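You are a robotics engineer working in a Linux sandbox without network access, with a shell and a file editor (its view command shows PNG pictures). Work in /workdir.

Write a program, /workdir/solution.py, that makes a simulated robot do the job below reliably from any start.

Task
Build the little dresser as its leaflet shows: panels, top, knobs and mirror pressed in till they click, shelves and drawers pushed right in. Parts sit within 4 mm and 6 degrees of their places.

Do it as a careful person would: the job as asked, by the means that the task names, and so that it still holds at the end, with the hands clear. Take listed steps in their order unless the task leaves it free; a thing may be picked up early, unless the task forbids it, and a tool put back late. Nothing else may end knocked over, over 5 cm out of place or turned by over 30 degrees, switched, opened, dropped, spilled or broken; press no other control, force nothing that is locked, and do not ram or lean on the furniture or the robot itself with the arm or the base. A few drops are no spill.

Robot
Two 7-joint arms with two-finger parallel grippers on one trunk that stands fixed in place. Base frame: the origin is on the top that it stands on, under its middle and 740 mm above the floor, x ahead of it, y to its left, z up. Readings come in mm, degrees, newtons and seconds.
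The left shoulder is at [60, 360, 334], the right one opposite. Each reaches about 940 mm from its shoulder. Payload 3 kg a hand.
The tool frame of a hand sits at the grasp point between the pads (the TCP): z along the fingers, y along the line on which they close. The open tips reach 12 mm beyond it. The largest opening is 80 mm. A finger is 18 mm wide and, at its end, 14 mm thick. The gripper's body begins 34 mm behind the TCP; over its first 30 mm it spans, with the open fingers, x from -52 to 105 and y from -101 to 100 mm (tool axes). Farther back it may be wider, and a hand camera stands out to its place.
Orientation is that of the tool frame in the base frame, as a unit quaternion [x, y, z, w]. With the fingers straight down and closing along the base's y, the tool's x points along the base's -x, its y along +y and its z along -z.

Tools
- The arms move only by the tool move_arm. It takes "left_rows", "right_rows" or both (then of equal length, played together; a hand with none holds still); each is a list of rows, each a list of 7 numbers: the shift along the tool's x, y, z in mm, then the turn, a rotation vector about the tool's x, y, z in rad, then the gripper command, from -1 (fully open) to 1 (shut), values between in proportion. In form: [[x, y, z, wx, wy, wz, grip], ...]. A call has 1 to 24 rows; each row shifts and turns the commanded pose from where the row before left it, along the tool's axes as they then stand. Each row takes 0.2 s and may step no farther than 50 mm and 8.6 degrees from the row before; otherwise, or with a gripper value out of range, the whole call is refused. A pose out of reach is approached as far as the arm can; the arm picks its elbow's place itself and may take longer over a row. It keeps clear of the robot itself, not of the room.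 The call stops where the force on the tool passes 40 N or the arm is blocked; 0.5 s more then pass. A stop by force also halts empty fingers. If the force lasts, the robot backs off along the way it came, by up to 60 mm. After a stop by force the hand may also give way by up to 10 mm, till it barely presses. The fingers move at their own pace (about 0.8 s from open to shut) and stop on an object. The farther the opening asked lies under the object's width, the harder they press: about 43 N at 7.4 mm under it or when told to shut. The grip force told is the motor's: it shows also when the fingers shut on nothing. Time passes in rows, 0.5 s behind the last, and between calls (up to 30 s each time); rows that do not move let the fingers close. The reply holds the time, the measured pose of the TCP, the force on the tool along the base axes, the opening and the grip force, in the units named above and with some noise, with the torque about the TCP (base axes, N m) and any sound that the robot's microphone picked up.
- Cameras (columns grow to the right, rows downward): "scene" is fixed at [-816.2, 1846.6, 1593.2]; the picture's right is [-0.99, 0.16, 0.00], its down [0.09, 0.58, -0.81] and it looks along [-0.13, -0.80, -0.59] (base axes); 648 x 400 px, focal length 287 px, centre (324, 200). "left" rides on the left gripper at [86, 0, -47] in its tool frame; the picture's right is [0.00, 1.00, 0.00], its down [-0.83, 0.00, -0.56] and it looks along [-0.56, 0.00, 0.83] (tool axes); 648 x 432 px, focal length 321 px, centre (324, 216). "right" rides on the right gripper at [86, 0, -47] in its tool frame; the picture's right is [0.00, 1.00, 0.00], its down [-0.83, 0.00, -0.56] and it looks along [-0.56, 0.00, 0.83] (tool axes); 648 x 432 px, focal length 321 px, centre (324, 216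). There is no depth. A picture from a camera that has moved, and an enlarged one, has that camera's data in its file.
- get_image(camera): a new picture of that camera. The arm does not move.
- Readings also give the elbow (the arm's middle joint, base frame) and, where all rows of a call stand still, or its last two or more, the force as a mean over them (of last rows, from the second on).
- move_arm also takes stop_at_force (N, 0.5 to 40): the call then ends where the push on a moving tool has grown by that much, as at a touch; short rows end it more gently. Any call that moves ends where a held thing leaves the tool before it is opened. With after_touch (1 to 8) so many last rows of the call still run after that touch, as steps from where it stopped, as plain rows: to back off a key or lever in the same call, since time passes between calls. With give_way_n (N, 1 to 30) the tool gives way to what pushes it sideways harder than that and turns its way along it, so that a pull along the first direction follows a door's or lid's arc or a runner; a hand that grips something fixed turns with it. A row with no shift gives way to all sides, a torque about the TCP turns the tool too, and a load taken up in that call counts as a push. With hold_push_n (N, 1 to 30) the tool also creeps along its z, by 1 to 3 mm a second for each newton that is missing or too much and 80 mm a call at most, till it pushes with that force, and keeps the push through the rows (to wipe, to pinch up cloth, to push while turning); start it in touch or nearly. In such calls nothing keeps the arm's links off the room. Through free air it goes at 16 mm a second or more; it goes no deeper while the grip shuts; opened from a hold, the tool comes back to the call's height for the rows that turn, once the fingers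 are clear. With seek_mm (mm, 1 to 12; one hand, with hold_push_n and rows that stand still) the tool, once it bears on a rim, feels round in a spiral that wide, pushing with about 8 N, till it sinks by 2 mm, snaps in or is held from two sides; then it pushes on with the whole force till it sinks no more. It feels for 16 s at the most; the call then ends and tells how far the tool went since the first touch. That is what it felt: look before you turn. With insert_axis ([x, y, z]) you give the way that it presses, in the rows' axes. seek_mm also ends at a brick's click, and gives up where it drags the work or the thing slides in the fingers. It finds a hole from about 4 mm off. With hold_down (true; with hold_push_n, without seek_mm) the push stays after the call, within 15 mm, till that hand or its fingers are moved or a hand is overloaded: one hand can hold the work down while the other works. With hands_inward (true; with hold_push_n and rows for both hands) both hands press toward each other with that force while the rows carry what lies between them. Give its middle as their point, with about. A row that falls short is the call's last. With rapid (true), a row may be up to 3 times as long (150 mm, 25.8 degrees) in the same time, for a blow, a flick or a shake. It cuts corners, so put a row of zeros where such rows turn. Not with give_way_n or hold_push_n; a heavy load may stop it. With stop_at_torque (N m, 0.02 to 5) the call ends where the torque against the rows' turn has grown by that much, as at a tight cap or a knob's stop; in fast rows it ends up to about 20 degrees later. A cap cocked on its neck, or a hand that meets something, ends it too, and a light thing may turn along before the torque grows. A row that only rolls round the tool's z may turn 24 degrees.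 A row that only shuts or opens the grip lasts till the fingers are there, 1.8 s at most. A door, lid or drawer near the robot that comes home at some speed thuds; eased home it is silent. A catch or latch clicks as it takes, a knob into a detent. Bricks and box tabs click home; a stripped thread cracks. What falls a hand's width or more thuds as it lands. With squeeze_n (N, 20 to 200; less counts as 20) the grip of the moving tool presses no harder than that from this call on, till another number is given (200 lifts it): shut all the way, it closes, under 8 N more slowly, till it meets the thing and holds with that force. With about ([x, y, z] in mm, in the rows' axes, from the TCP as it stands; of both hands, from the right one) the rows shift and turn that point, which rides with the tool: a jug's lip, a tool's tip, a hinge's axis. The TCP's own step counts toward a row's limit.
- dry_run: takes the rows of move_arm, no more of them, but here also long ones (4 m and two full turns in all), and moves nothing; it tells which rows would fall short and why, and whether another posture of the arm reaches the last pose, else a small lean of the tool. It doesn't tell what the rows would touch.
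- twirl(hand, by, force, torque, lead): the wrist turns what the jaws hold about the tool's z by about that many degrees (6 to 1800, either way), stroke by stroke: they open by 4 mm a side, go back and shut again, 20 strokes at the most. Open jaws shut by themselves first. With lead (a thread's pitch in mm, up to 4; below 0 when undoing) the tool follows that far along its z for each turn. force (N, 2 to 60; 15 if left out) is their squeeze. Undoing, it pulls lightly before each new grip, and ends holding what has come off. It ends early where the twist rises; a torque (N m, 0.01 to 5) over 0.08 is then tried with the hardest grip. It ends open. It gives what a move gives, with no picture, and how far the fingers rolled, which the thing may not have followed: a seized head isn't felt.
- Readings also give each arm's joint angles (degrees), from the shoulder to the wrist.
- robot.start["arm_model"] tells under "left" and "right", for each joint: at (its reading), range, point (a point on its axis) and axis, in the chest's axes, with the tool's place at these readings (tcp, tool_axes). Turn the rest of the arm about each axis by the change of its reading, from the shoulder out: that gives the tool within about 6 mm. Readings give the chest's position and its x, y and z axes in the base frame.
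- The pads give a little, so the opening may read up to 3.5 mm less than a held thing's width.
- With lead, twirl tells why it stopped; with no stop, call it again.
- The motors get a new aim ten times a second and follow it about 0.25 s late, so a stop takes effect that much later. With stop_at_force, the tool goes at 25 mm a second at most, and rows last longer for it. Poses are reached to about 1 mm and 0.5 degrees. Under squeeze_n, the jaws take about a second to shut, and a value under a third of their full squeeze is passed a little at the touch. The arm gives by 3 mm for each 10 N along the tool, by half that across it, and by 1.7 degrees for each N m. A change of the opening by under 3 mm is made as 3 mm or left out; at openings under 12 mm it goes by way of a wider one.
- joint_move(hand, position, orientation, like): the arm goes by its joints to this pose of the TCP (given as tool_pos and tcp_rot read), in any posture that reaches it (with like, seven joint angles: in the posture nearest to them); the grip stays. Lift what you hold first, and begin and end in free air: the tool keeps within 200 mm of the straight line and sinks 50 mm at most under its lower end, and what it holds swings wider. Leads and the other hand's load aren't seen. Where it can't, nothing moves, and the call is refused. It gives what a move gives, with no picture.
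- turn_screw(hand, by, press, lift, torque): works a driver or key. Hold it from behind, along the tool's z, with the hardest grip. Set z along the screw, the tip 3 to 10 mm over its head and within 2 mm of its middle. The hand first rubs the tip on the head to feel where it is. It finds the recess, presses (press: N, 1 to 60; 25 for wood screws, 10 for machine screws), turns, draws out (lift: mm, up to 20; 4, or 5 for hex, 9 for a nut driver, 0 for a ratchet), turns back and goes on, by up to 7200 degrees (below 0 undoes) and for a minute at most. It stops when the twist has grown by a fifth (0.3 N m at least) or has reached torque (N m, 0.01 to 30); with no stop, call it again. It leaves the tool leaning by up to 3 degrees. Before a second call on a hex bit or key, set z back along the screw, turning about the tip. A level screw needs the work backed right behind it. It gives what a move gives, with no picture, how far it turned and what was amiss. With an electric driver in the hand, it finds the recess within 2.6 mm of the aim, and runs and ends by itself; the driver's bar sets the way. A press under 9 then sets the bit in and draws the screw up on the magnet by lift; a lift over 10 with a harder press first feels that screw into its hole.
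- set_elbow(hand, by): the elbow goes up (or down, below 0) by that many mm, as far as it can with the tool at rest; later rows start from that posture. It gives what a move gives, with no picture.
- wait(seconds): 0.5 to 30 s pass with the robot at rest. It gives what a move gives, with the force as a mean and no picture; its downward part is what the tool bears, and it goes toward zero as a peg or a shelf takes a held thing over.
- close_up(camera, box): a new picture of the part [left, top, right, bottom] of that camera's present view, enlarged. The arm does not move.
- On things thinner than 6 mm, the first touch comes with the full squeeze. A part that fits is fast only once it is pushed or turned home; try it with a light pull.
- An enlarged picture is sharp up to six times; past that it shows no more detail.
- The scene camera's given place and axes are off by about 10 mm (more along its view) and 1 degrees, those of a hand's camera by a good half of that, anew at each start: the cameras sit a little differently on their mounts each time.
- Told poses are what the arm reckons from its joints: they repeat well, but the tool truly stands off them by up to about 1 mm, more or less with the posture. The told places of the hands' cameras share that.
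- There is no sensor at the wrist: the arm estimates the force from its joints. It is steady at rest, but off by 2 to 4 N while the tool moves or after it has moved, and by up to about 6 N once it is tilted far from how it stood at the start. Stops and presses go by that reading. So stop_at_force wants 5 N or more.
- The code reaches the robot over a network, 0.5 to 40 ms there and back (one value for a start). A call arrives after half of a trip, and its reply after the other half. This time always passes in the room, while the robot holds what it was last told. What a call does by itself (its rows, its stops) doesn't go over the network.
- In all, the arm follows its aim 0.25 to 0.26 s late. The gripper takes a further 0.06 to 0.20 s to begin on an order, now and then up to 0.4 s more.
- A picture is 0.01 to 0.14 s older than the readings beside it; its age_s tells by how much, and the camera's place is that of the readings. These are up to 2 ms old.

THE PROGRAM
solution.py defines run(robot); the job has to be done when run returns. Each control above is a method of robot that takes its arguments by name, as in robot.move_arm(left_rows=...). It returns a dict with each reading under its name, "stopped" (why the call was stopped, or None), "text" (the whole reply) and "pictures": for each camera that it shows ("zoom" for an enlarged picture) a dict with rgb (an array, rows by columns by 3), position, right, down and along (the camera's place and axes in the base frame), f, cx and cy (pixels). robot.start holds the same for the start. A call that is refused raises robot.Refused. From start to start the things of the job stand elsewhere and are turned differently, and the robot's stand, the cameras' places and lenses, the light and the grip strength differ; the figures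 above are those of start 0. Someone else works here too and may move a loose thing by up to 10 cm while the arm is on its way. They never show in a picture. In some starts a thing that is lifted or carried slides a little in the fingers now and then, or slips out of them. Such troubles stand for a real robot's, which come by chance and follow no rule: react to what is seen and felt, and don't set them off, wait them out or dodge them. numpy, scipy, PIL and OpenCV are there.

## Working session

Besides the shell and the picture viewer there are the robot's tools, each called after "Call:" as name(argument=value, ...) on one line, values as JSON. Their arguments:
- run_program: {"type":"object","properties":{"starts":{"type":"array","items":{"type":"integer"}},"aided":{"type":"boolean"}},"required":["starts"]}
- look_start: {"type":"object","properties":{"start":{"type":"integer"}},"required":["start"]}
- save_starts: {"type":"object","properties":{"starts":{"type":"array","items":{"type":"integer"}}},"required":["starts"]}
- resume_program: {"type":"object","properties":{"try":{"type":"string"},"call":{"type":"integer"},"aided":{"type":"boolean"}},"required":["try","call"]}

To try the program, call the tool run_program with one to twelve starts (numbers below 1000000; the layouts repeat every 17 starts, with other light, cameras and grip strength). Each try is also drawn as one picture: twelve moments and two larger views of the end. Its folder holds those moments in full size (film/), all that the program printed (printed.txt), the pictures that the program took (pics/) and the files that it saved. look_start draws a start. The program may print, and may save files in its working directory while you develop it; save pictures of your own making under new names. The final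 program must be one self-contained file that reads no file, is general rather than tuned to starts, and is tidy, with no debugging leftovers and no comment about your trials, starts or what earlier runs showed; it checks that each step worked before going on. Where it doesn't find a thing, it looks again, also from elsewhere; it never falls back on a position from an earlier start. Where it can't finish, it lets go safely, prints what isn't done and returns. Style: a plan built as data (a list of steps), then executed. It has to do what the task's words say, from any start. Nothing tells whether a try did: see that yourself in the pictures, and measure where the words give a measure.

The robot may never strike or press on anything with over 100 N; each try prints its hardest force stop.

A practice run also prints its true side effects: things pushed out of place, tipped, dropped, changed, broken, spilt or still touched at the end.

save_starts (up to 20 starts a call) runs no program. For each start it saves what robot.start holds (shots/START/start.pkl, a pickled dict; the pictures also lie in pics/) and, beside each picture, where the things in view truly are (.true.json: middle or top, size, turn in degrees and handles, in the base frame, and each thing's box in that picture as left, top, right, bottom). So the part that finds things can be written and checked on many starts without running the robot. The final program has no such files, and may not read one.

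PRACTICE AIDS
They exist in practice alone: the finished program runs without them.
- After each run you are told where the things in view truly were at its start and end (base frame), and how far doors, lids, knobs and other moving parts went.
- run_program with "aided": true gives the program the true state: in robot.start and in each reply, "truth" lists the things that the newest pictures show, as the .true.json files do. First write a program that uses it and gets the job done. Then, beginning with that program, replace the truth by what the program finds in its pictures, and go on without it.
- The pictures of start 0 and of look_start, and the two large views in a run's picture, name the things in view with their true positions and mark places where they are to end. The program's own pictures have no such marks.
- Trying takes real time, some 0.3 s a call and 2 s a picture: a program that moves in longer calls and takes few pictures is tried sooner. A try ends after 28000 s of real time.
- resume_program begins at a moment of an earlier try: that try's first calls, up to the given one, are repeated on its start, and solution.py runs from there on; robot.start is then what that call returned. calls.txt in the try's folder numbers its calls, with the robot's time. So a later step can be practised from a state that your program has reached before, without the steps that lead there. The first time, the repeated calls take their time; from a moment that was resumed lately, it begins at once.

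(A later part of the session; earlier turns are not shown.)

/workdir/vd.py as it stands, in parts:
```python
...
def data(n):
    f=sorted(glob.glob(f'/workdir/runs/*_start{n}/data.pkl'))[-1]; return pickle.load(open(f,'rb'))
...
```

```bash
cd /workdir && cat src/edge.py src/hand.py
```

```text
def hidden(eye, points, things):
    """Which points lie behind a box of things, a list of (shape, pose), as seen from eye."""
    out = np.zeros(len(points), bool)
    for shape, T in things:
        e = apply(inv(T), eye)
        d = (apply(inv(T), points) - e)[:, None] + 1e-9
        t0, t1 = (shape.boxes[:, 0] + 0.12 - e) / d, (shape.boxes[:, 1] - 0.12 - e) / d
        near, far = np.minimum(t0, t1).max(2), np.maximum(t0, t1).min(2)
        out |= ((near < far) & (near < 1) & (far > 0)).any(1)
    return out


class View:
    """One picture, with the pose of its camera corrected by the calibration of the mount."""

    def __init__(self, picture, mount=np.eye(4), blinds=()):
        axes = Rot.from_matrix(np.array([picture[k] for k in ("right", "down", "along")]).T).as_matrix()
        self.told = pose(picture["position"], axes)
        self.T = self.told @ mount
        self.f, self.centre = picture["f"], np.array([picture["cx"], picture["cy"]]) - 0.5
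        self.rgb, self.blinds = np.asarray(picture["rgb"]), list(blinds)
        self.size = np.array(self.rgb.shape[1::-1])
        self.tone = cv2.GaussianBlur(np.log(self.rgb.astype(np.float32) + 25), (0, 0), 0.8)

    def project(self, points, T=None):
        p = apply(inv(self.T if T is None else T), points)
        return self.centre + self.f * p[..., :2] / np.maximum(p[..., 2:], 1)

    def inside(self, pixels, border=3):
        return ((pixels > border) & (pixels < self.size - 1 - border)).all(-1)

    def edges(self, pixels, normals, reach):
        """Edge strength (0 to 1) at the peaks across each point, in half pixels, and the peaks' offsets."""
        steps = np.arange(-2 * reach - 3, 2 * reach + 4) / 2
        across = pixels[:, None] + steps[:, None] * normals[:, None]
        tangent = (normals[:, ::-1] * (1, -1))[:, None]
        tone = sum(cv2.remap(self.tone, (across + s * tangent).astype(np.float32), None, cv2.INTER_LINEAR,
                             borderMode=cv2.BORDER_REPLICATE) for s in (-3, -1.5, 0, 1.5, 3)) / 5
        g = np.linalg.norm(tone[:, 4:] - tone[:, :-4], axis=2)
        before, here, after = g[:, :-2], g[:, 1:-1], g[:, 2:]
        strength = np.where((here > before) & (here >= after), here ** 2 / (here ** 2 + 0.07 ** 2), 0)
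        return strength, steps[3:-3] + np.clip(0.25 * (before - after) / np.minimum(before - 2 * here + after, -1e-9), -0.25, 0.25)


def outline(shape, T, view, others):
    """The edge points of a shape that a view shows: indices, pixels, normals, and pixels per unit of twist."""
    world = apply(T, shape.points)
    pixels = view.project(world)
    along = view.project(world + 0.1 * shape.tangents @ T[:3, :3].T) - pixels
    scale = view.f / np.linalg.norm(world - view.T[:3, 3], axis=1)
    seen = np.flatnonzero(view.inside(pixels) & (np.linalg.norm(along, axis=1) > 0.02 * scale))
    seen = seen[~hidden(view.T[:3, 3], world[seen], [(shape, T), *others, *view.blinds])]
    normals = unit(along[seen])[:, ::-1] * (-1, 1)
    moved = [view.project(apply(T @ twist(0.01 * e), shape.points[seen])) - pixels[seen] for e in np.eye(6)]
    return seen, pixels[seen], normals, 100 * (np.array(moved) * normals).sum(2).T


class Fit:
    """The pose near T at which a shape's edges lie on those of the views.

    spread gives the doubt about T along and about its own axes (mm, degrees; 0 is certain).
    score is the share of the visible edges that were found, and doubt what is left of spread."""

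    def __init__(self, shape, T, views, spread, others=()):
        self.shape, self.T, self.views, self.others = shape, T, views, list(others)
        self.spread = np.array(spread, float)
        self.score, self.doubt, self.matches = 0.0, self.spread, []
        self.offset = np.zeros(6)
        if self.search():
            for width in (2.5, 1.5, 1.0, 0.7):
                self.refine(width)

    def search(self):
        """Cross-entropy search for the twist that brings most edge points onto edges."""
        lines = [(view, *outline(self.shape, self.T, view, self.others)[1:]) for view in self.views]
        lines = [line for line in lines if len(line[1])]
        if sum(len(line[1]) for line in lines) < 12:
            return False
        J = np.vstack([line[3] for line in lines]) * self.spread
        reach = int(np.clip(2.5 * np.percentile(np.linalg.norm(J, axis=1), 90), 4, 90))
        peaks = np.vstack([view.edges(pixels, normals, reach)[0] for view, pixels, normals, _ in lines]).astype(np.float32)
        rng = np.random.default_rng(0)
        tries, step = rng.normal(size=(3000, 6)), 0.5
        for _ in range(7):
            blur = max(0.7, 0.12 * step * reach)
            field = np.max([np.roll(peaks, k, 1) * np.exp(-k * k / 8 / blur ** 2) for k in range(-int(4 * blur), int(4 * blur) + 1)], 0)
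            column = np.clip(np.rint(2 * (tries @ J.T + reach)).astype(int), 0, 4 * reach)
            gain = field[np.arange(len(J)), column].mean(1) - 0.004 * (tries ** 2 * (self.spread > 0)).sum(1)
            best = tries[np.argsort(-gain)[:25]]
            tries = np.vstack([best, np.repeat(best, 30, 0) + step * rng.normal(size=(750, 6)) * rng.uniform(0, 1, (750, 6))])
            step *= 0.6
        self.offset = best[0]
        self.T = self.T @ twist(best[0] * self.spread)
        return True

    def refine(self, width):
        """A robust least squares step to the nearest edges."""
        self.matches, rows = [], []
        for view in self.views:
            seen, pixels, normals, J = outline(self.shape, self.T, view, self.others)
            if len(seen):
                strength, at = view.edges(pixels, normals, 5)
                merit = strength * np.exp(-0.5 * (at / (1.5 * width)) ** 2)
                k = np.arange(len(seen)), merit.argmax(1)
                self.matches.append((view, self.shape.points[seen], pixels + at[k][:, None] * normals, normals, merit[k]))
                rows.append(np.c_[J * self.spread, at[k], merit[k]])
        if not rows:
            return
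        rows = np.vstack(rows)
        J, gap, merit, step = rows[:, :6], rows[:, 6], rows[:, 7], np.zeros(6)
        for _ in range(4):
            w = 0.5 * merit / (1 + ((gap - J @ step) / width) ** 2)
            H = J.T @ (J * w[:, None]) + np.eye(6)
            step = np.linalg.solve(H, J.T @ (w * gap) - self.offset)
        self.offset = self.offset + step
        self.T = self.T @ twist(step * self.spread)
        self.score, self.doubt = merit.mean(), np.sqrt(np.diag(inv(H))) * self.spread


def calibrate(fits):
    """The true pose of a camera in its told frame, from fits of one flat-lying part in several views."""
    matches = [m for fit in fits for m in fit.matches]
    start = fits[0].T
    start = shift(*start[:2, 3]) @ turn("z", np.degrees(np.arctan2(start[1, 0], start[0, 0])))

    def misfit(x):
        T = start @ twist(x[6:12])
        gaps = [((view.project(apply(T, points), view.told @ twist(x[:6]) @ twist(x[12 + 6 * i:18 + 6 * i])) - pixels) * normals).sum(1) * merit
                for i, (view, points, pixels, normals, merit) in enumerate(matches)]
        return np.concatenate(gaps)

    prior = np.r_[[8] * 3, [1] * 3, 50, 50, 0.3, 0.05, 0.05, 20, np.tile([0.3] * 3 + [0.05] * 3, len(matches))]
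    soft = lambda gap: gap / (1 + gap ** 2) ** 0.25
    x = least_squares(lambda x: np.r_[soft(misfit(x)), x / prior], np.zeros(len(prior)), x_scale=prior).x
    return twist(x[:6]), x


# ---------------------------------------------------------------- moving a hand

def skin_balls(bodies, spacing, radius=0.0):
    points = np.vstack([np.empty((0, 3))] + [apply(T, shape.skin(spacing)) for shape, T in bodies])
    points = points[np.unique(np.rint(1.5 * points / spacing), axis=0, return_index=True)[1]] if radius else points
    return np.c_[points, np.full(len(points), radius)]


class Hand:
    """One arm with its gripper and its camera."""

    def __init__(self, cell, name):
        self.cell, self.robot, self.room, self.name = cell, cell.robot, cell.room, name
        start = cell.reading
        self.arm = Arm(start["arm_model"][name], start["chest position"], start["chest axes"])
        self.aim, self.opening, self.mount = self.T, 80.0, np.eye(4)
        self.rest = np.radians([0, -50, 0, 115, 0, 110, 0])
        self.rng = np.random.default_rng(1)
        picture = start["pictures"].get(name) or self.robot.get_image(camera=name)["pictures"][name]
        self.lens = View(picture)
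        self.camera = inv(self.T) @ self.lens.told

    def read(self, key):
        return np.array(self.cell.reading[f"{self.name}_{key}"], float)

    @property
    def T(self):
        return pose(self.read("tool_pos"), Rot.from_quat(self.read("tcp_rot")).as_matrix())

    @property
    def q(self):
        return np.radians(self.read("joint angles"))

    @property
    def width(self):
        return float(self.read("grip_width"))

    @property
    def other(self):
        return next(hand for hand in self.cell.hands if hand is not self)

    # -- pictures

    def look(self, points=None, border=12.0):
        """A picture: the whole, or enlarged to show the points with a border (mm) round them."""
        size, eye, zoom = self.lens.size, self.T @ self.camera @ self.mount, 1.0
        if points is not None:
            pixels = self.lens.project(points, eye)
            pad = border * self.lens.f / np.linalg.norm(points - eye[:3, 3], axis=1).min()
            low, high = np.clip([pixels.min(0) - pad, pixels.max(0) + pad], 0, size)
            zoom = min(6.0, (size / np.maximum(high - low, 1)).min())
        if zoom < 1.15:
            picture = self.robot.get_image(camera=self.name)["pictures"][self.name]
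        else:
            extent = np.ceil(size[1] / zoom / 2) * np.array([2 * size[0] / size[1], 2])
            corner = np.clip((low + high - extent) // 2, 0, size - extent)
            picture = self.robot.close_up(camera=self.name, box=np.r_[corner, corner + extent].astype(int).tolist())["pictures"]["zoom"]
        self.last_picture = picture
        return View(picture, self.mount, [(finger, self.T @ turn("z", a) @ shift(y=self.width / 2)) for finger in [FINGER] for a in (0, 180)])

    # -- straight moves

    def rows(self, poses):
        steps = [inv(A) @ B for A, B in zip([self.aim] + poses, poses)]
        return [[*step[:3, 3].tolist(), *Rot.from_matrix(step[:3, :3]).as_rotvec().tolist(), 1 - self.opening / 40] for step in steps]

    def move(self, *poses, step=40.0, angle=8.0, **options):
        """Straight through the poses. Tells whether the way was free."""
        poses = trace([self.aim, *poses], step, angle)[1:]
        for k in range(0, len(poses), 24):
            reply = self.cell.call("move_arm", **{self.name + "_rows": self.rows(poses[k:k + 24])}, **options)
            self.aim = self.T if reply["stopped"] else poses[k:k + 24][-1]
            if reply["stopped"]:
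                return False
        return True

    def glide(self, *poses, **options):
        """A move that has to get through."""
        if not self.move(*poses, **options) or np.linalg.norm((self.T - poses[-1])[:3, 3]) > 8:
            self.aim = self.T
            raise Trouble(f"the {self.name} hand did not get where it should")

    def can_follow(self, poses):
        return "every row is in reach" in self.robot.dry_run(**{self.name + "_rows": self.rows(poses)})["text"]

    def settle(self, goal, tip=np.eye(4), tolerance=0.3):
        """Corrects the aim till the frame tip, which rides on the tool, reads as it should."""
        for _ in range(5):
            error = untwist(inv(self.T @ tip) @ goal @ tip)
            if np.abs(error).max() < tolerance:
                break
            self.move(self.aim @ tip @ twist(error) @ inv(tip), step=6)

    def open(self, opening, **options):
        self.opening = float(np.clip(opening, 0, 80))
        self.move(self.aim, **options)

    # -- clearance

    def body(self, q, load):
        """The balls round the arm, from the upper arm out, and those round the hand and its load."""
        T, *links = self.arm.links(q)
        return *links, placed(T, ROUGH_BALLS), placed(T, load)

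    def elbow_room(self, q, load, neighbour):
        """For postures q, the least gap between the arm's own parts, and to the balls neighbour."""
        upper, lower, wrist, hand, load = self.body(q, load)
        end = np.concatenate([wrist, hand, load], 1)
        gaps = [ball_gap(end, self.arm.column), ball_gap(end, upper), ball_gap(lower, self.arm.column) + 15,
                ball_gap(np.concatenate([hand[:, :-3], load], 1), lower) + 10,
                ball_gap(np.concatenate([upper[:, 2:], lower, end], 1), np.vstack([neighbour, MAST, self.other.arm.column])) - 30]
        return np.min(gaps, 0)

    def neighbour(self, q=None):
        other = self.other
        balls = other.body((other.q if q is None else q)[None], skin_balls(self.room.riders(other), 40, 15))
        return np.concatenate(balls, 1)[0]

    def fits(self, poses, opening, near=(), load=(), skip=(), margin=4.0):
        """What the hand and its load have to spare along the poses: they may come right up to the things near, and keep margin from others."""
        poses = trace(poses, 12, 5)
        balls = placed(poses, np.vstack([HAND_BALLS, finger_balls(opening)]))
        far = self.room.bodies([self, *near, *skip])
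        close = [(t.shape, t.T) for t in self.room.things if t.local is not None and any(t.rides_on(n) for n in near)]
        spare = min(self.room.gap(balls, far, lift=margin - 1).min() - margin, self.room.gap(balls, close, False).min() + 0.5)
        if len(load) and spare > 0:
            spare = min(spare, self.room.gap(placed(poses, skin_balls(load, 15)), far, lift=60).min() - margin / 2)
        return spare

    def postures(self, poses, load=(), skip=(), beside=None):
        """(cost, posture) for those postures at the first pose from which the arm can follow the others, best first."""
        arm, poses = self.arm, trace(poses, 40, 10)
        seeds = np.vstack([self.q, self.rng.uniform(arm.lo, arm.hi, (48, 7))])
        seeds[1:, 0] = np.arctan2(*(poses[-1][:2, 3] - arm.points[0, :2])[::-1]) * arm.axes[0, 2] + self.rng.uniform(-1.3, 1.3, 48)
        q, good = arm.solve(poses[-1], seeds, 28, 0.3)
        q = q[good]
        way = [q[np.unique(np.rint(q / 0.2), axis=0, return_index=True)[1]]]
        for goal in poses[-2::-1]:
            if len(way[0]):
                q, good = arm.solve(goal, way[0], 6)
                good &= (np.abs(q - way[0]).max(1) < 0.5) & (arm.slack(q) > 4)
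                way = [step[good] for step in [q] + way]
        if not len(way[0]):
            return []
        q, shape = np.concatenate(way), (len(way), -1)
        balls = np.concatenate(arm.links(q)[2:], 1)
        room = self.room.gap(balls, self.room.bodies([self, *skip])) - 8
        own = self.elbow_room(q, skin_balls(load, 40, 10), self.neighbour(self.other.rest if beside is None else beside)) - 10
        spare, slack = np.minimum(room, own).reshape(shape).min(0), arm.slack(q).reshape(shape).min(0)
        cost = 20 / (spare.clip(0, 30) + 8) + 20 / slack.clip(1, 30) + 0.15 * np.abs(way[0] - self.q).sum(1) + 0.3 * np.abs(way[0][:, 2])
        return [(cost[k], way[0][k]) for k in np.argsort(cost) if spare[k] > 0 and slack[k] > 4]

    # -- moves by the joints

    def route(self, goal, margin):
        """Postures that lead to goal, with straight and free lines in joint space between them."""
        arm, ends = self.arm, np.array([self.q, goal])
        load, bodies, neighbour = skin_balls(self.room.riders(self), 30, 8), self.room.bodies([self]), self.neighbour()

        def clearance(q):
            balls = np.concatenate(self.body(q, load)[1:], 1)
            return np.minimum(self.room.gap(balls, bodies), self.elbow_room(q, load, neighbour))

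        def free(a, b):
            q = np.linspace(a, b, 2 + int(np.abs(b - a).max() / 0.035))
            eased = at_ends - 3 + 60 * np.abs(q[:, None] - ends).max(2)
            return (clearance(q) >= np.minimum(margin, eased.min(1))).all()

        at_ends, T = clearance(ends), arm.chain(ends)[0]
        if free(*ends):
            return ends
        raised = [arm.solve(shift(z=z) @ T, ends)[0] for z in (60, 140, 250)]
        blends = self.rng.uniform(size=(400, 7))
        blends = blends * raised[2][0] + (1 - blends) * raised[2][1] + self.rng.normal(size=(400, 7)) * self.rng.uniform(0.1, 1, (400, 1))
        nodes = np.vstack(raised + [blends.clip(arm.lo + 0.15, arm.hi - 0.15)])
        nodes = np.vstack([ends, nodes[(clearance(nodes) > margin) & (arm.slack(nodes) > 5)][:70]])
        length = np.linalg.norm((nodes[:, None] - nodes) * (2, 2, 1.5, 1.5, 0.7, 0.7, 0.4), axis=2) ** 1.2 + 0.5
        checked = set()
        for _ in range(250):
            distance, before = dijkstra(length, indices=1, return_predecessors=True)
            if not np.isfinite(distance[0]):
                break
            path = [0]
            while path[-1] != 1:
                path.append(before[path[-1]])
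            for a, b in zip(path, path[1:]):
                if (a, b) not in checked and not free(nodes[a], nodes[b]):
                    length[a, b] = length[b, a] = 0
                    break
                checked.add((a, b))
            else:
                return nodes[path]
        return None

    def travel(self, goal):
        """Through free air to a posture, in hops so short that the robot takes them straight."""
        for margin in (30, 30, 18, 18):
            route = self.route(goal, margin)
            if route is None:
                self.other.park()
                continue
            hops = [q for a, b in zip(route, route[1:]) for q in np.linspace(a, b, 2 + int(np.abs(b - a) @ (1, 1, 1, 1, 0.5, 0.5, 0.1) / 1.3))[1:]]
            try:
                for q in hops:
                    self.hop(q)
                return
            except self.robot.Refused:
                self.other.park()
        raise Trouble(f"the {self.name} arm found no free way")

    def hop(self, q):
        T = self.arm.chain(q[None])[0][0]
        reply = self.cell.call("joint_move", hand=self.name, position=T[:3, 3].tolist(),
                               orientation=Rot.from_matrix(T[:3, :3]).as_quat().tolist(), like=np.degrees(q).tolist())
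        self.aim = self.T if reply["stopped"] else T
        if reply["stopped"]:
            raise Trouble(f"the {self.name} arm met something on its way")

    def park(self):
        if np.abs(self.q - self.rest)[:6].max() > 0.3 and not self.cell.parking:
            self.cell.parking = True
            try:
                self.travel(np.r_[self.rest[:6], self.q[6]])
            finally:
                self.cell.parking = False

    def enter(self, poses, postures=None, **conditions):
        """Goes to the first of the poses, in a posture from which the robot will follow the others."""
        if postures is None:
            postures = self.postures(poses, self.room.riders(self), **conditions)
        for _, q in postures[:3]:
            if ball_gap(np.concatenate(self.body(q[None], np.empty((0, 4))), 1), self.neighbour())[0] < 150 and "beside" not in conditions:
                self.other.park()
            self.travel(q)
            self.move(poses[0])
            if len(poses) < 2 or self.can_follow(poses[1:]):
                return
        raise Trouble(f"the {self.name} arm does not reach")


class Cell:
    """The robot with its two hands, its latest readings, and the room."""

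    def __init__(self, robot):
        self.robot, self.reading, self.room, self.parking, self.sounds = robot, robot.start, Room(), False, []
        self.hands = [Hand(self, name) for name in ("left", "right")]

    def call(self, control, **arguments):
        self.reading = getattr(self.robot, control)(**arguments)
        self.sounds += [line for line in self.reading["text"].splitlines() if line.startswith("heard")]
        return self.reading
```

```bash
cd /workdir && for f in x0.py e1.py off.py dbg.py vw.py vd.py mont.py tab.py; do echo "#### $f"; cat $f; done; ls runs
```

```text
#### x0.py
# ---- experiment helpers
import pickle,time
np.set_printoptions(precision=2,suppress=True,linewidth=200)
MNT=pickle.load(open('/workdir/M6.pkl','rb'))
DOWN=turn('y',180)
def st(h,tag=''):
    l=h.cell.reading
    extra=[x for x in l['text'].split('\n') if not any(x.startswith(p) for p in('left','right','chest','head','clock','stops so'))]
    print(tag,l['clock'],h.T[:3,3],'F',h.read('ft_force'),'M',h.read('moment'),'w',h.width,[e[:60] for e in extra])
def shot(h,tag,k=1,c=(324,216)):
    w,hh=324/k,216/k
    p=h.robot.close_up(camera=h.name,box=[int(c[0]-w),int(c[1]-hh),int(c[0]+w),int(c[1]+hh)])['pictures']['zoom'] if k>1 else h.robot.get_image(camera=h.name)['pictures'][h.name]
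    p['last']={a:b for a,b in h.cell.reading.items() if a not in('pictures','truth')}; p['hand']=h.name
    pickle.dump(p,open(tag+'.pkl','wb')); return View(p,MNT[h.name])
CAMERA=pose((86,0,-47),np.array([[0,1,0],[-0.8265,0,-0.563],[-0.563,0,0.8265]]).T)
def watch(h,target,dist,az,el):
    a,e=np.radians([az,el]); al=np.array([np.cos(a)*np.cos(e),np.sin(a)*np.cos(e),-np.sin(e)]); rt=np.array([np.sin(a),-np.cos(a),0])
    o=[]
    for roll in (0,90,180,270):
        T=pose(np.array(target)-dist*al,np.array([rt,np.cross(al,rt),al]).T)@turn('z',roll)@inv(CAMERA); T[:3,:3]=Rot.from_matrix(T[:3,:3]).as_matrix()
        if h.fits([T,T],h.opening,margin=20)>0: o+=[(c+(roll>0),q,T) for c,q in h.postures([T],beside=h.other.q)[:1]]
    if not o: print('cannot watch'); return False
    c,q,T=min(o,key=lambda x:x[0]); h.enter([T],[(c,q)],beside=1); return True
def press(h,d=(0,0,-1),n=10,step=1.5,fmax=34,snaps=1):
    for i in range(n):
        ok=h.move(shift(*(step*np.array(d)))@h.aim); st(h,'press')
        snaps-=h.cell.reading['text'].count('snap')
        if snaps<=0 or not ok or np.linalg.norm(h.read('ft_force'))>fmax: break
    h.move(h.T)
def world6(c,PL):
    W={}
    def add(n,s,T,par=None): W[n]=Thing(n,s,T,W.get(par)); c.room.things.append(W[n])
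    add('plinth',PLINTH,PL); add('back',BACK,shift(0,44,18),'plinth')
    for k,x in enumerate((-59,59)): add(f'side{k}',SIDE,shift(x,-3,18)@turn('z',90),'plinth')
    add('top',TOP,shift(265,412.3)@turn('z',25.5)); add('block',PANEL_BLOCK,shift(495.3,395.6)@turn('z',-1))
    add('mirror',MIRROR,shift(0,-102.5,19),'block'); add('shelf0',SHELF,shift(0,-20.5,5),'block'); add('shelf1',SHELF,shift(0,-61.5,5),'block')
    for k,(x,y,a) in enumerate(((250,-19,177),(425,-14,180),(256,-163,174))): add(f'drawer{k}',DRAWER,shift(x,y)@turn('z',a)@turn('x',90)@shift(z=44.35))
    add('kb',KNOB_BLOCK,shift(421,-137)@turn('z',-126))
    for k in range(3): add(f'knob{k}',KNOB,shift(0,50*k-50,17),'kb')
    add('leaflet',LEAFLET,shift(626,31)@turn('z',-90)); add('div',Shape().solid(span(60),span(70),(0,70)),shift(265,635))
    return W
def choose(hands,ways,opening,near=(),load=()):
    o=[]
    for i,w in enumerate(ways):
        for h in hands:
            f=h.fits(w,opening,near,load); p=h.postures(w,load) if f>0 else []
            print('way',i,h.name,round(f,1),len(p),round(p[0][0],2) if p else '')
            if p: o.append((p[0][0],i,h,p))
    return min(o,key=lambda x:x[0])[1:]
def tipped(a): return shift(y=54)@turn('x',-a)@shift(y=-54)
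def carcass(W):
    S=Shape()
    for s,T in W['c'].room.riders(W['plinth']): S.add(s,T)
    return S
_call=Cell.call
def _c(s,control,**kw):
    try: return _call(s,control,**kw)
    except s.robot.Refused as e:
        print('REFUSED',control,str(e)[:200],{k:np.round(v,2).tolist() if k!='hand' else v for k,v in kw.items() if 'rows' not in k},[np.round(np.degrees(h.q)).tolist() for h in s.hands]); raise
Cell.call=_c
#### e1.py
def run(robot):
    c=Cell(robot); L,Rr=c.hands; out={'start':{k:v for k,v in robot.start.items() if k!='truth'},'pics':{}}; truth=[]
    def note(ts):
        for t in ts or []:
            if not any(t['name']==u['name'] and np.linalg.norm(np.subtract(t['centre'],u['centre']))<5 for u in truth): truth.append(t)
    note(robot.start.get('truth'))
    class Spy:
        Refused=robot.Refused
        def __getattr__(s,k):
            def f(**kw):
                r=getattr(robot,k)(**kw); note(r.get('truth')); return r
            return f
    c.robot=L.robot=Rr.robot=Spy()
    def snap(h,tag,pts=None,b=12):
        h.look(pts,b); p=dict(h.last_picture); p['last']={a:b for a,b in c.reading.items() if a not in('pictures','truth')}; p['hand']=h.name; out['pics'][h.name[0]+tag]=p
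    c.room.things.append(Thing('lid',Shape().solid((100,770),span(1500),(0,200)).solid((530,770),span(1500),(0,270)),np.eye(4))); lid=c.room.things[-1]
    for h,sg in((L,1),(Rr,-1)):
        h.other.park()
        for k,(x,y) in enumerate(((330,130),(470,420),(360,720))[:3 if sg>0 else 2]):
            o=[]
            for a in (90,270):
                T=shift(x,max(sg*y,-400),600)@turn('z',a)@turn('x',180)@inv(h.camera); o+=[(cc,q,T) for cc,q in h.postures([T])[:1]]
            if not o: print('no survey',h.name,k); continue
            cc,q,T=min(o,key=lambda v:v[0]); h.enter([T],[(cc,q)]); snap(h,f'S{k}')
    c.room.things.remove(lid)
    for t in truth:
        sz=t['size'] if t['tilt']==0 else [max(t['size'])]*3
        T=shift(*t['centre'][:2])@turn('z',t['yaw'])
        c.room.things.append(Thing(t['name'],LEAFLET if 'leaflet' in t['name'] else Shape().solid(span(sz[0]/2),span(sz[1]/2),(0,t['foot_top_z'][1])),T))
    for h in (Rr,L):
        base=h.arm.points[0,:2]
        cand=sorted([t for t in truth if t['name'] in('dresser plinth','dresser top','little drawer')],key=lambda t:abs(np.linalg.norm(t['centre'][:2]-base)-470)+100*(t['name']=='little drawer'))
        done=False
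        for t in cand:
            P=np.array(t['centre']); pts=P+np.array(list(itertools.product((-75,75),(-75,75),(-9,15))))
            for a0 in range(0,360,30):
                Ts=[shift(P[0],P[1],z)@turn('z',a0+a)@shift(dx,dy)@DOWN for a,z,dx,dy in((-100,190,0,0),(0,190,0,0),(100,190,0,0),(50,300,-90,90),(-50,300,-90,-90))]
                if h.fits(Ts,80,margin=20)>0:
                    p=h.postures(Ts)
                    if p: done=True; break
            if done: break
        if not done: print('no calib',h.name); continue
        out[h.name+'_target']=t
        h.enter(Ts,p)
        for k,T in enumerate(Ts):
            h.move(T); snap(h,f'C{k}',pts,5)
            if k==1:
                snap(h,'F0',apply(h.T,[[x,y,z] for x in(-9,9) for y in(-56,56) for z in(-10,12)]),3); h.open(10); h.move(h.aim)
                snap(h,'F1',apply(h.T,[[x,y,z] for x in(-9,9) for y in(-22,22) for z in(-10,12)]),3); h.open(80); h.move(h.aim)
    out['truth']=truth; pickle.dump(out,open('data.pkl','wb'))
#### off.py
import pickle,time
exec(''.join(open(f'/workdir/src/{n}.py').read() for n in('head','kit','kin','edge','hand'))+open('/workdir/x0.py').read()+open('/workdir/dbg.py').read())
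class Fake:
    class Refused(Exception): pass
    def __init__(s,n): s.start=pickle.load(open(f'/workdir/shots/{n}/start.pkl','rb'))
#### dbg.py
def draw(view,things,scale=1):
    im=cv2.resize(view.rgb[...,::-1].copy(),None,fx=scale,fy=scale,interpolation=cv2.INTER_CUBIC)
    for k,(shape,T) in enumerate(things):
        seen,px,n,J=outline(shape,T,view,[t for j,t in enumerate(things) if j!=k])
        for p in (px+0.5)*scale-0.5: cv2.circle(im,(int(round(p[0]*16)),int(round(p[1]*16))),14,(0,0,255),-1,cv2.LINE_AA,4)
    return im
def ortho(view,T,xr,yr,res=0.2):
    X,Y=np.meshgrid(np.arange(xr[0],xr[1],res),np.arange(yr[1],yr[0],-res))
    px=view.project(apply(T,np.stack([X,Y,0*X],-1))).astype(np.float32)
    return cv2.remap(view.rgb[...,::-1].copy(),px,None,cv2.INTER_CUBIC)
def scan(view,T,a,b,thr=0.3,wide=None):
    """edge positions along segment a->b (part frame), as coordinates"""
    a,b=np.array(a,float),np.array(b,float)
    n=int(np.linalg.norm(b-a)/0.05); P=np.linspace(a,b,n)
    offs=[np.zeros(3)] if wide is None else [s*np.array(wide) for s in np.linspace(-1,1,15)]
    t=np.mean([cv2.remap(view.tone,view.project(apply(T,P+o))[None].astype(np.float32),None,cv2.INTER_CUBIC)[0] for o in offs],0)
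    px=np.linalg.norm(np.diff(view.project(apply(T,P)),axis=0),axis=1).mean(); k=max(1,int(1/px))
    g=np.r_[np.zeros(k),np.linalg.norm(t[2*k:]-t[:-2*k],axis=1),np.zeros(k)]
    from scipy.signal import find_peaks
    pk=find_peaks(g,height=thr*0.1,prominence=thr*0.05)[0]; ax=np.abs(b-a).argmax()
    return [(round(float(P[i,ax]),2),round(float(g[i]),2)) for i in pk]
def tune(build,par,groups,spread=(1.5,1.5,1.5,.7,.7,.7),rounds=4,sig=2.0):
    """groups: list of (T, views, others). returns tuned parameters and poses"""
    names=list(par); x0=np.array([par[k] for k in names],float); x=x0.copy(); Ts=[g[0] for g in groups]
    for r in range(rounds):
        S=build(**dict(zip(names,x))); n=len(S.points)
        D=[]
        for i in range(len(x)):
            for e in (1e-3,-1e-3):
                P=build(**dict(zip(names,x+e*np.eye(len(x))[i]))).points
                if len(P)==n: D.append((P-S.points)/e); break
        D=np.array(D); rows=[]
        for gi,(g,T) in enumerate(zip(groups,Ts)):
            for v in g[1]:
                seen,px,nr,J=outline(S,T,v,g[2]); s,at=v.edges(px,nr,7); w=(4,2.5,1.5,1,1,1)[r]
                m=s*np.exp(-.5*(at/w/1.5)**2); k=np.arange(len(seen)),m.argmax(1)
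                Jp=np.array([((v.project(apply(T,S.points[seen]+0.01*d[seen]))-px)*nr).sum(1)*100 for d in D]).T
                Jg=np.zeros((len(seen),6*len(groups))); Jg[:,6*gi:6*gi+6]=J*np.array(spread)
                rows.append(np.c_[Jp*sig,Jg,at[k],m[k]])
        A=np.vstack(rows); J,gap,m=A[:,:-2],A[:,-2],A[:,-1]; st_=np.zeros(J.shape[1])
        for _ in range(5):
            ww=m/(1+((gap-J@st_)/w)**2); H=J.T@(J*ww[:,None])+np.eye(J.shape[1]); st_=np.linalg.solve(H,J.T@(ww*gap))
        x=x+sig*st_[:len(x)]; Ts=[T@twist(st_[len(x)+6*i:len(x)+6*i+6]*np.array(spread)) for i,T in enumerate(Ts)]
    sd=sig*np.sqrt(np.diag(inv(H)))[:len(x)]
    print(' '.join(f'{k}={a:.2f}±{b:.2f}' for k,a,b in zip(names,x,sd)),'score',round(m.mean(),2))
    return build(**dict(zip(names,x))),Ts
def why(h,poses,load=(),skip=()):
    arm,poses=h.arm,trace(poses,40,10)
    q,good=arm.solve(poses[-1],h.rng.uniform(arm.lo,arm.hi,(200,7)),40,0.3); q=q[good]
    way=[q[np.unique(np.rint(q/0.2),axis=0,return_index=True)[1]]]; n=[len(way[0])]
    for goal in poses[-2::-1]:
        if len(way[0]):
            q,good=arm.solve(goal,way[0],6); good&=(np.abs(q-way[0]).max(1)<0.5)&(arm.slack(q)>4); last=way[0]; way=[s[good] for s in [q]+way]; n.append(int(good.sum()))
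            if not good.any(): print('   died at',np.round(np.degrees(q[np.argmax(arm.slack(last))])))
    print(h.name,n)
    if len(way[0]):
        q,shape=np.concatenate(way),(len(way),-1); balls=np.concatenate(arm.links(q)[2:],1)
        print('   room',h.room.gap(balls,h.room.bodies([h,*skip])).reshape(shape).min(0)[:8],'own',h.elbow_room(q,skin_balls(load,40,10),h.neighbour(h.other.rest)).reshape(shape).min(0)[:8],'noload',h.elbow_room(q,np.empty((0,4)),h.neighbour(h.other.rest)).reshape(shape).min(0)[:8])
#### vw.py
import pickle,sys,cv2
from mont import mont
def load(run,tag): return pickle.load(open(f'runs/{run}/{tag}.pkl','rb'))
if __name__=='__main__':
    import glob
    run=glob.glob('runs/'+sys.argv[1]+'*')[0][5:]
    mont([load(run,t)['rgb'][...,::-1] for t in sys.argv[4:]],'pics/m1.png',int(sys.argv[2]),float(sys.argv[3]))
#### vd.py
import pickle,sys,glob
from mont import mont
def data(n):
    f=sorted(glob.glob(f'/workdir/runs/*_start{n}/data.pkl'))[-1]; return pickle.load(open(f,'rb'))
if __name__=='__main__':
    ims=[]
    for n in sys.argv[1].split(','):
        d=data(n); ims+=[d['pics'][t]['rgb'][...,::-1] for t in sys.argv[4:] if t in d['pics']]
    mont(ims,'pics/m1.png',int(sys.argv[2]),float(sys.argv[3]))
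#### mont.py
import sys,cv2,numpy as np
def mont(files,out,cols=3,scale=1):
    ims=[cv2.imread(f) if isinstance(f,str) else f for f in files]
    h=max(i.shape[0] for i in ims);w=max(i.shape[1] for i in ims)
    rows=(len(ims)+cols-1)//cols
    M=np.zeros((rows*h,cols*w,3),np.uint8)
    for k,i in enumerate(ims):
        r,c=divmod(k,cols);M[r*h:r*h+i.shape[0],c*w:c*w+i.shape[1]]=i
    if scale!=1: M=cv2.resize(M,None,fx=scale,fy=scale,interpolation=cv2.INTER_AREA if scale<1 else cv2.INTER_CUBIC)
    cv2.imwrite(out,M)
if __name__=='__main__':
    mont(sys.argv[4:],sys.argv[1],int(sys.argv[2]),float(sys.argv[3]))
#### tab.py
import json,pickle
for s in range(17):
    d=pickle.load(open(f'shots/{s}/start.pkl','rb'))
    print('==',s,d['left_tool_pos'],d['right_tool_pos'],d['chest position'], d['pictures']['scene']['position'], d['pictures']['left']['f'],d['pictures']['right']['f'])
    t=json.load(open(f'shots/{s}/pics/000_scene.true.json'))
    for o in t['things']:
        if o['name'] in('dish divider','side panel','slide-in shelf'): continue
        print('   ',o['name'],o['centre'],o['size'],o['yaw'],o['tilt'],{k:v for k,v in o.items() if k not in('name','centre','size','yaw','tilt','foot_top_z','box')})
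002_start1
003_start6
004_start6
005_start6
006_start6
007_start6
008_start6
009_start6
010_start6
011_start6
012_start6
013_start6
014_start6
015_start6
016_start6
017_start6
018_start6
019_start0
020_start1
020_start2
020_start3
020_start4
020_start5
020_start6
020_start7
020_start8
021_start10
021_start11
021_start12
021_start13
021_start14
021_start15
021_start16
021_start9
022_start16
022_start4
023_start16
```

```bash
cd /workdir && cat > tt.py <<'E'
from vd import data
import numpy as np,collections
f=lambda t:f"({t['centre'][0]:.0f},{t['centre'][1]:.0f},{t['yaw']:.0f})"
cl=collections.defaultdict(list)
for n in range(16):
    T=data(n)['truth']; g=lambda s:' '.join(f(t) for t in T if t['name']==s)
    print(n,'P',g('dresser plinth'),'T',g('dresser top'),'D',g('little drawer'),'B',g('back panel'),'K',' '.join(f(t)+('L' if t['tilt']>30 else '') for t in T if 'knob' in t['name'] and 'block' not in t['name']))
    for t in T: cl[t['name']].append(t)
for k,v in cl.items(): print(k,len(v),v[0]['size'],'ztop',min(t['foot_top_z'][1] for t in v),max(t['foot_top_z'][1] for t in v),'tilts',sorted(set(round(t['tilt']) for t in v)))
E
python3 tt.py; python3 vd.py 4 3 0.75 lS2 lS1 lS0 rS0 rS1 lF0
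```

```text
0 P (429,23,161) T (257,296,28) D (414,-116,-180) (226,-234,-146) (262,-89,180) B (530,404,1) K (374,-265,14)L (425,-219,-72) (505,-195,-91)L
1 P (408,26,-28) T (362,309,87) D (420,-149,171) (216,-212,163) (226,-45,151) B (559,395,-13) K (523,-260,110)L (377,-242,-89) (426,-241,-89)
2 P (301,79,1) T (302,274,79) D (430,-75,177) (237,-247,170) (268,-93,154) B (471,404,19) K (383,-267,13)L (422,-205,-83) (468,-234,145)L
3 P (233,89,-98) T (278,278,-78) D (200,-77,-175) (442,-46,166) (210,-226,-152) B (455,355,-4) K (380,-230,-90) (423,-192,-105)L (463,-270,-90)L
4 P (341,462,151) T (182,661,-104) D (236,303,180) (444,301,179) (284,149,-179) B (514,793,-8) K (451,125,-118)L (512,86,35)L (384,176,-90)
5 P (319,146,-29) T (233,455,167) D (423,1,-176) (256,-136,-179) (262,-20,178) B (401,503,29) K (480,-130,-90) (379,-187,53)L (422,-98,4)L
6 P (295,139,-120) T (265,412,26) D (250,-19,177) (425,-14,-180) (256,-163,174) B (497,498,-1) K (380,-108,-126) (421,-137,-126) (462,-166,-126)
7 P (238,113,44) T (233,328,-71) D (200,-88,155) (420,-116,-178) (228,-253,167) B (447,360,-3) K (446,-243,-92) (477,-292,-1)L (396,-242,-92)
8 P (373,94,28) T (262,284,-21) D (436,-121,177) (229,-240,-157) (264,-89,149) B (434,419,15) K (475,-296,109)L (382,-291,-75)L (408,-192,178)L
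9 P (247,50,-59) T (305,320,-27) D (263,-113,166) (415,-60,176) (238,-267,175) B (478,393,6) K (444,-208,135)L (481,-201,120)L (390,-308,-2)L
10 P (393,31,-24) T (305,214,17) D (411,-113,-179) (194,-7,-171) (199,-208,149) B (506,417,-6) K (358,-251,81)L (420,-212,-86) (482,-268,122)L
11 P (425,92,173) T (209,195,-72) D (166,7,-178) (441,-81,173) (184,-165,-152) B (470,414,10) K (388,-298,-7)L (423,-196,106)L (455,-269,76)L
12 P (308,28,-176) T (290,281,31) D (265,-123,177) (444,-106,180) (220,-247,-165) B (541,400,10) K (396,-277,57)L (440,-188,43)L (486,-313,-3)L
13 P (427,76,-165) T (164,99,44) D (421,-67,173) (181,-214,-179) (250,-77,153) B (432,399,-14) K (513,-268,-162)L (377,-310,-33)L (410,-189,-166)L
14 P (397,52,29) T (128,184,-25) D (436,-129,-169) (262,-182,176) (214,-20,-168) B (411,387,0) K (487,-214,93)L (522,-315,-98)L (373,-258,-149)L
15 P (283,78,-69) T (336,258,11) D (190,-70,-176) (383,-80,-171) (240,-213,-173) B (522,399,16) K (457,-286,29)L (394,-312,119)L (405,-192,-96)L
dresser plinth 16 [136.0, 108.0, 18.0] ztop 18.0 18.0 tilts [0]
slide-in shelf 32 [112.0, 88.0, 4.0] ztop 93.0 93.0 tilts [90]
little drawer 48 [122.0, 37.0, 89.0] ztop 37.0 37.0 tilts [90]
back panel 16 [123.0, 5.0, 139.0] ztop 149.0 149.0 tilts [0]
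side panel 32 [13.0, 88.0, 139.0] ztop 149.0 149.0 tilts [0]
dresser top 16 [136.0, 108.0, 28.0] ztop 28.0 28.0 tilts [0]
round mirror 16 [80.0, 6.0, 99.0] ztop 106.0 106.0 tilts [0]
dresser leaflet 16 [420.0, 193.0, 265.0] ztop 265.0 265.0 tilts [0]
panel block 16 [236.0, 132.0, 19.0] ztop 19.0 19.0 tilts [0]
knob block 16 [40.0, 144.0, 17.0] ztop 17.0 17.0 tilts [0]
dish divider 50 [72.0, 4.0, 60.0] ztop 65.0 65.0 tilts [0]
corner rack leaflet 16 [420.0, 193.0, 265.0] ztop 265.0 265.0 tilts [0]
divider block 7 [160.0, 92.0, 17.0] ztop 17.0 17.0 tilts [0]
drawer knob 48 [16.0, 16.0, 22.0] ztop 16.0 32.0 tilts [0, 90]
carousel leaflet 13 [420.0, 193.0, 265.0] ztop 265.0 265.0 tilts [0]
white corner tray 16 [203.0, 148.0, 30.0] ztop 30.0 30.0 tilts [0]
pink corner tray 5 [203.0, 148.0, 30.0] ztop 30.0 30.0 tilts [0]
grey corner tray 3 [203.0, 148.0, 30.0] ztop 30.0 30.0 tilts [180]
brush cup 2 [39.0, 37.0, 45.0] ztop 45.0 45.0 tilts [0]
bearing ball 2 [16.0, 16.0, 16.0] ztop 24.0 24.0 tilts [0]
grooved column 2 [40.0, 40.0, 91.0] ztop 91.0 91.0 tilts [0]
```

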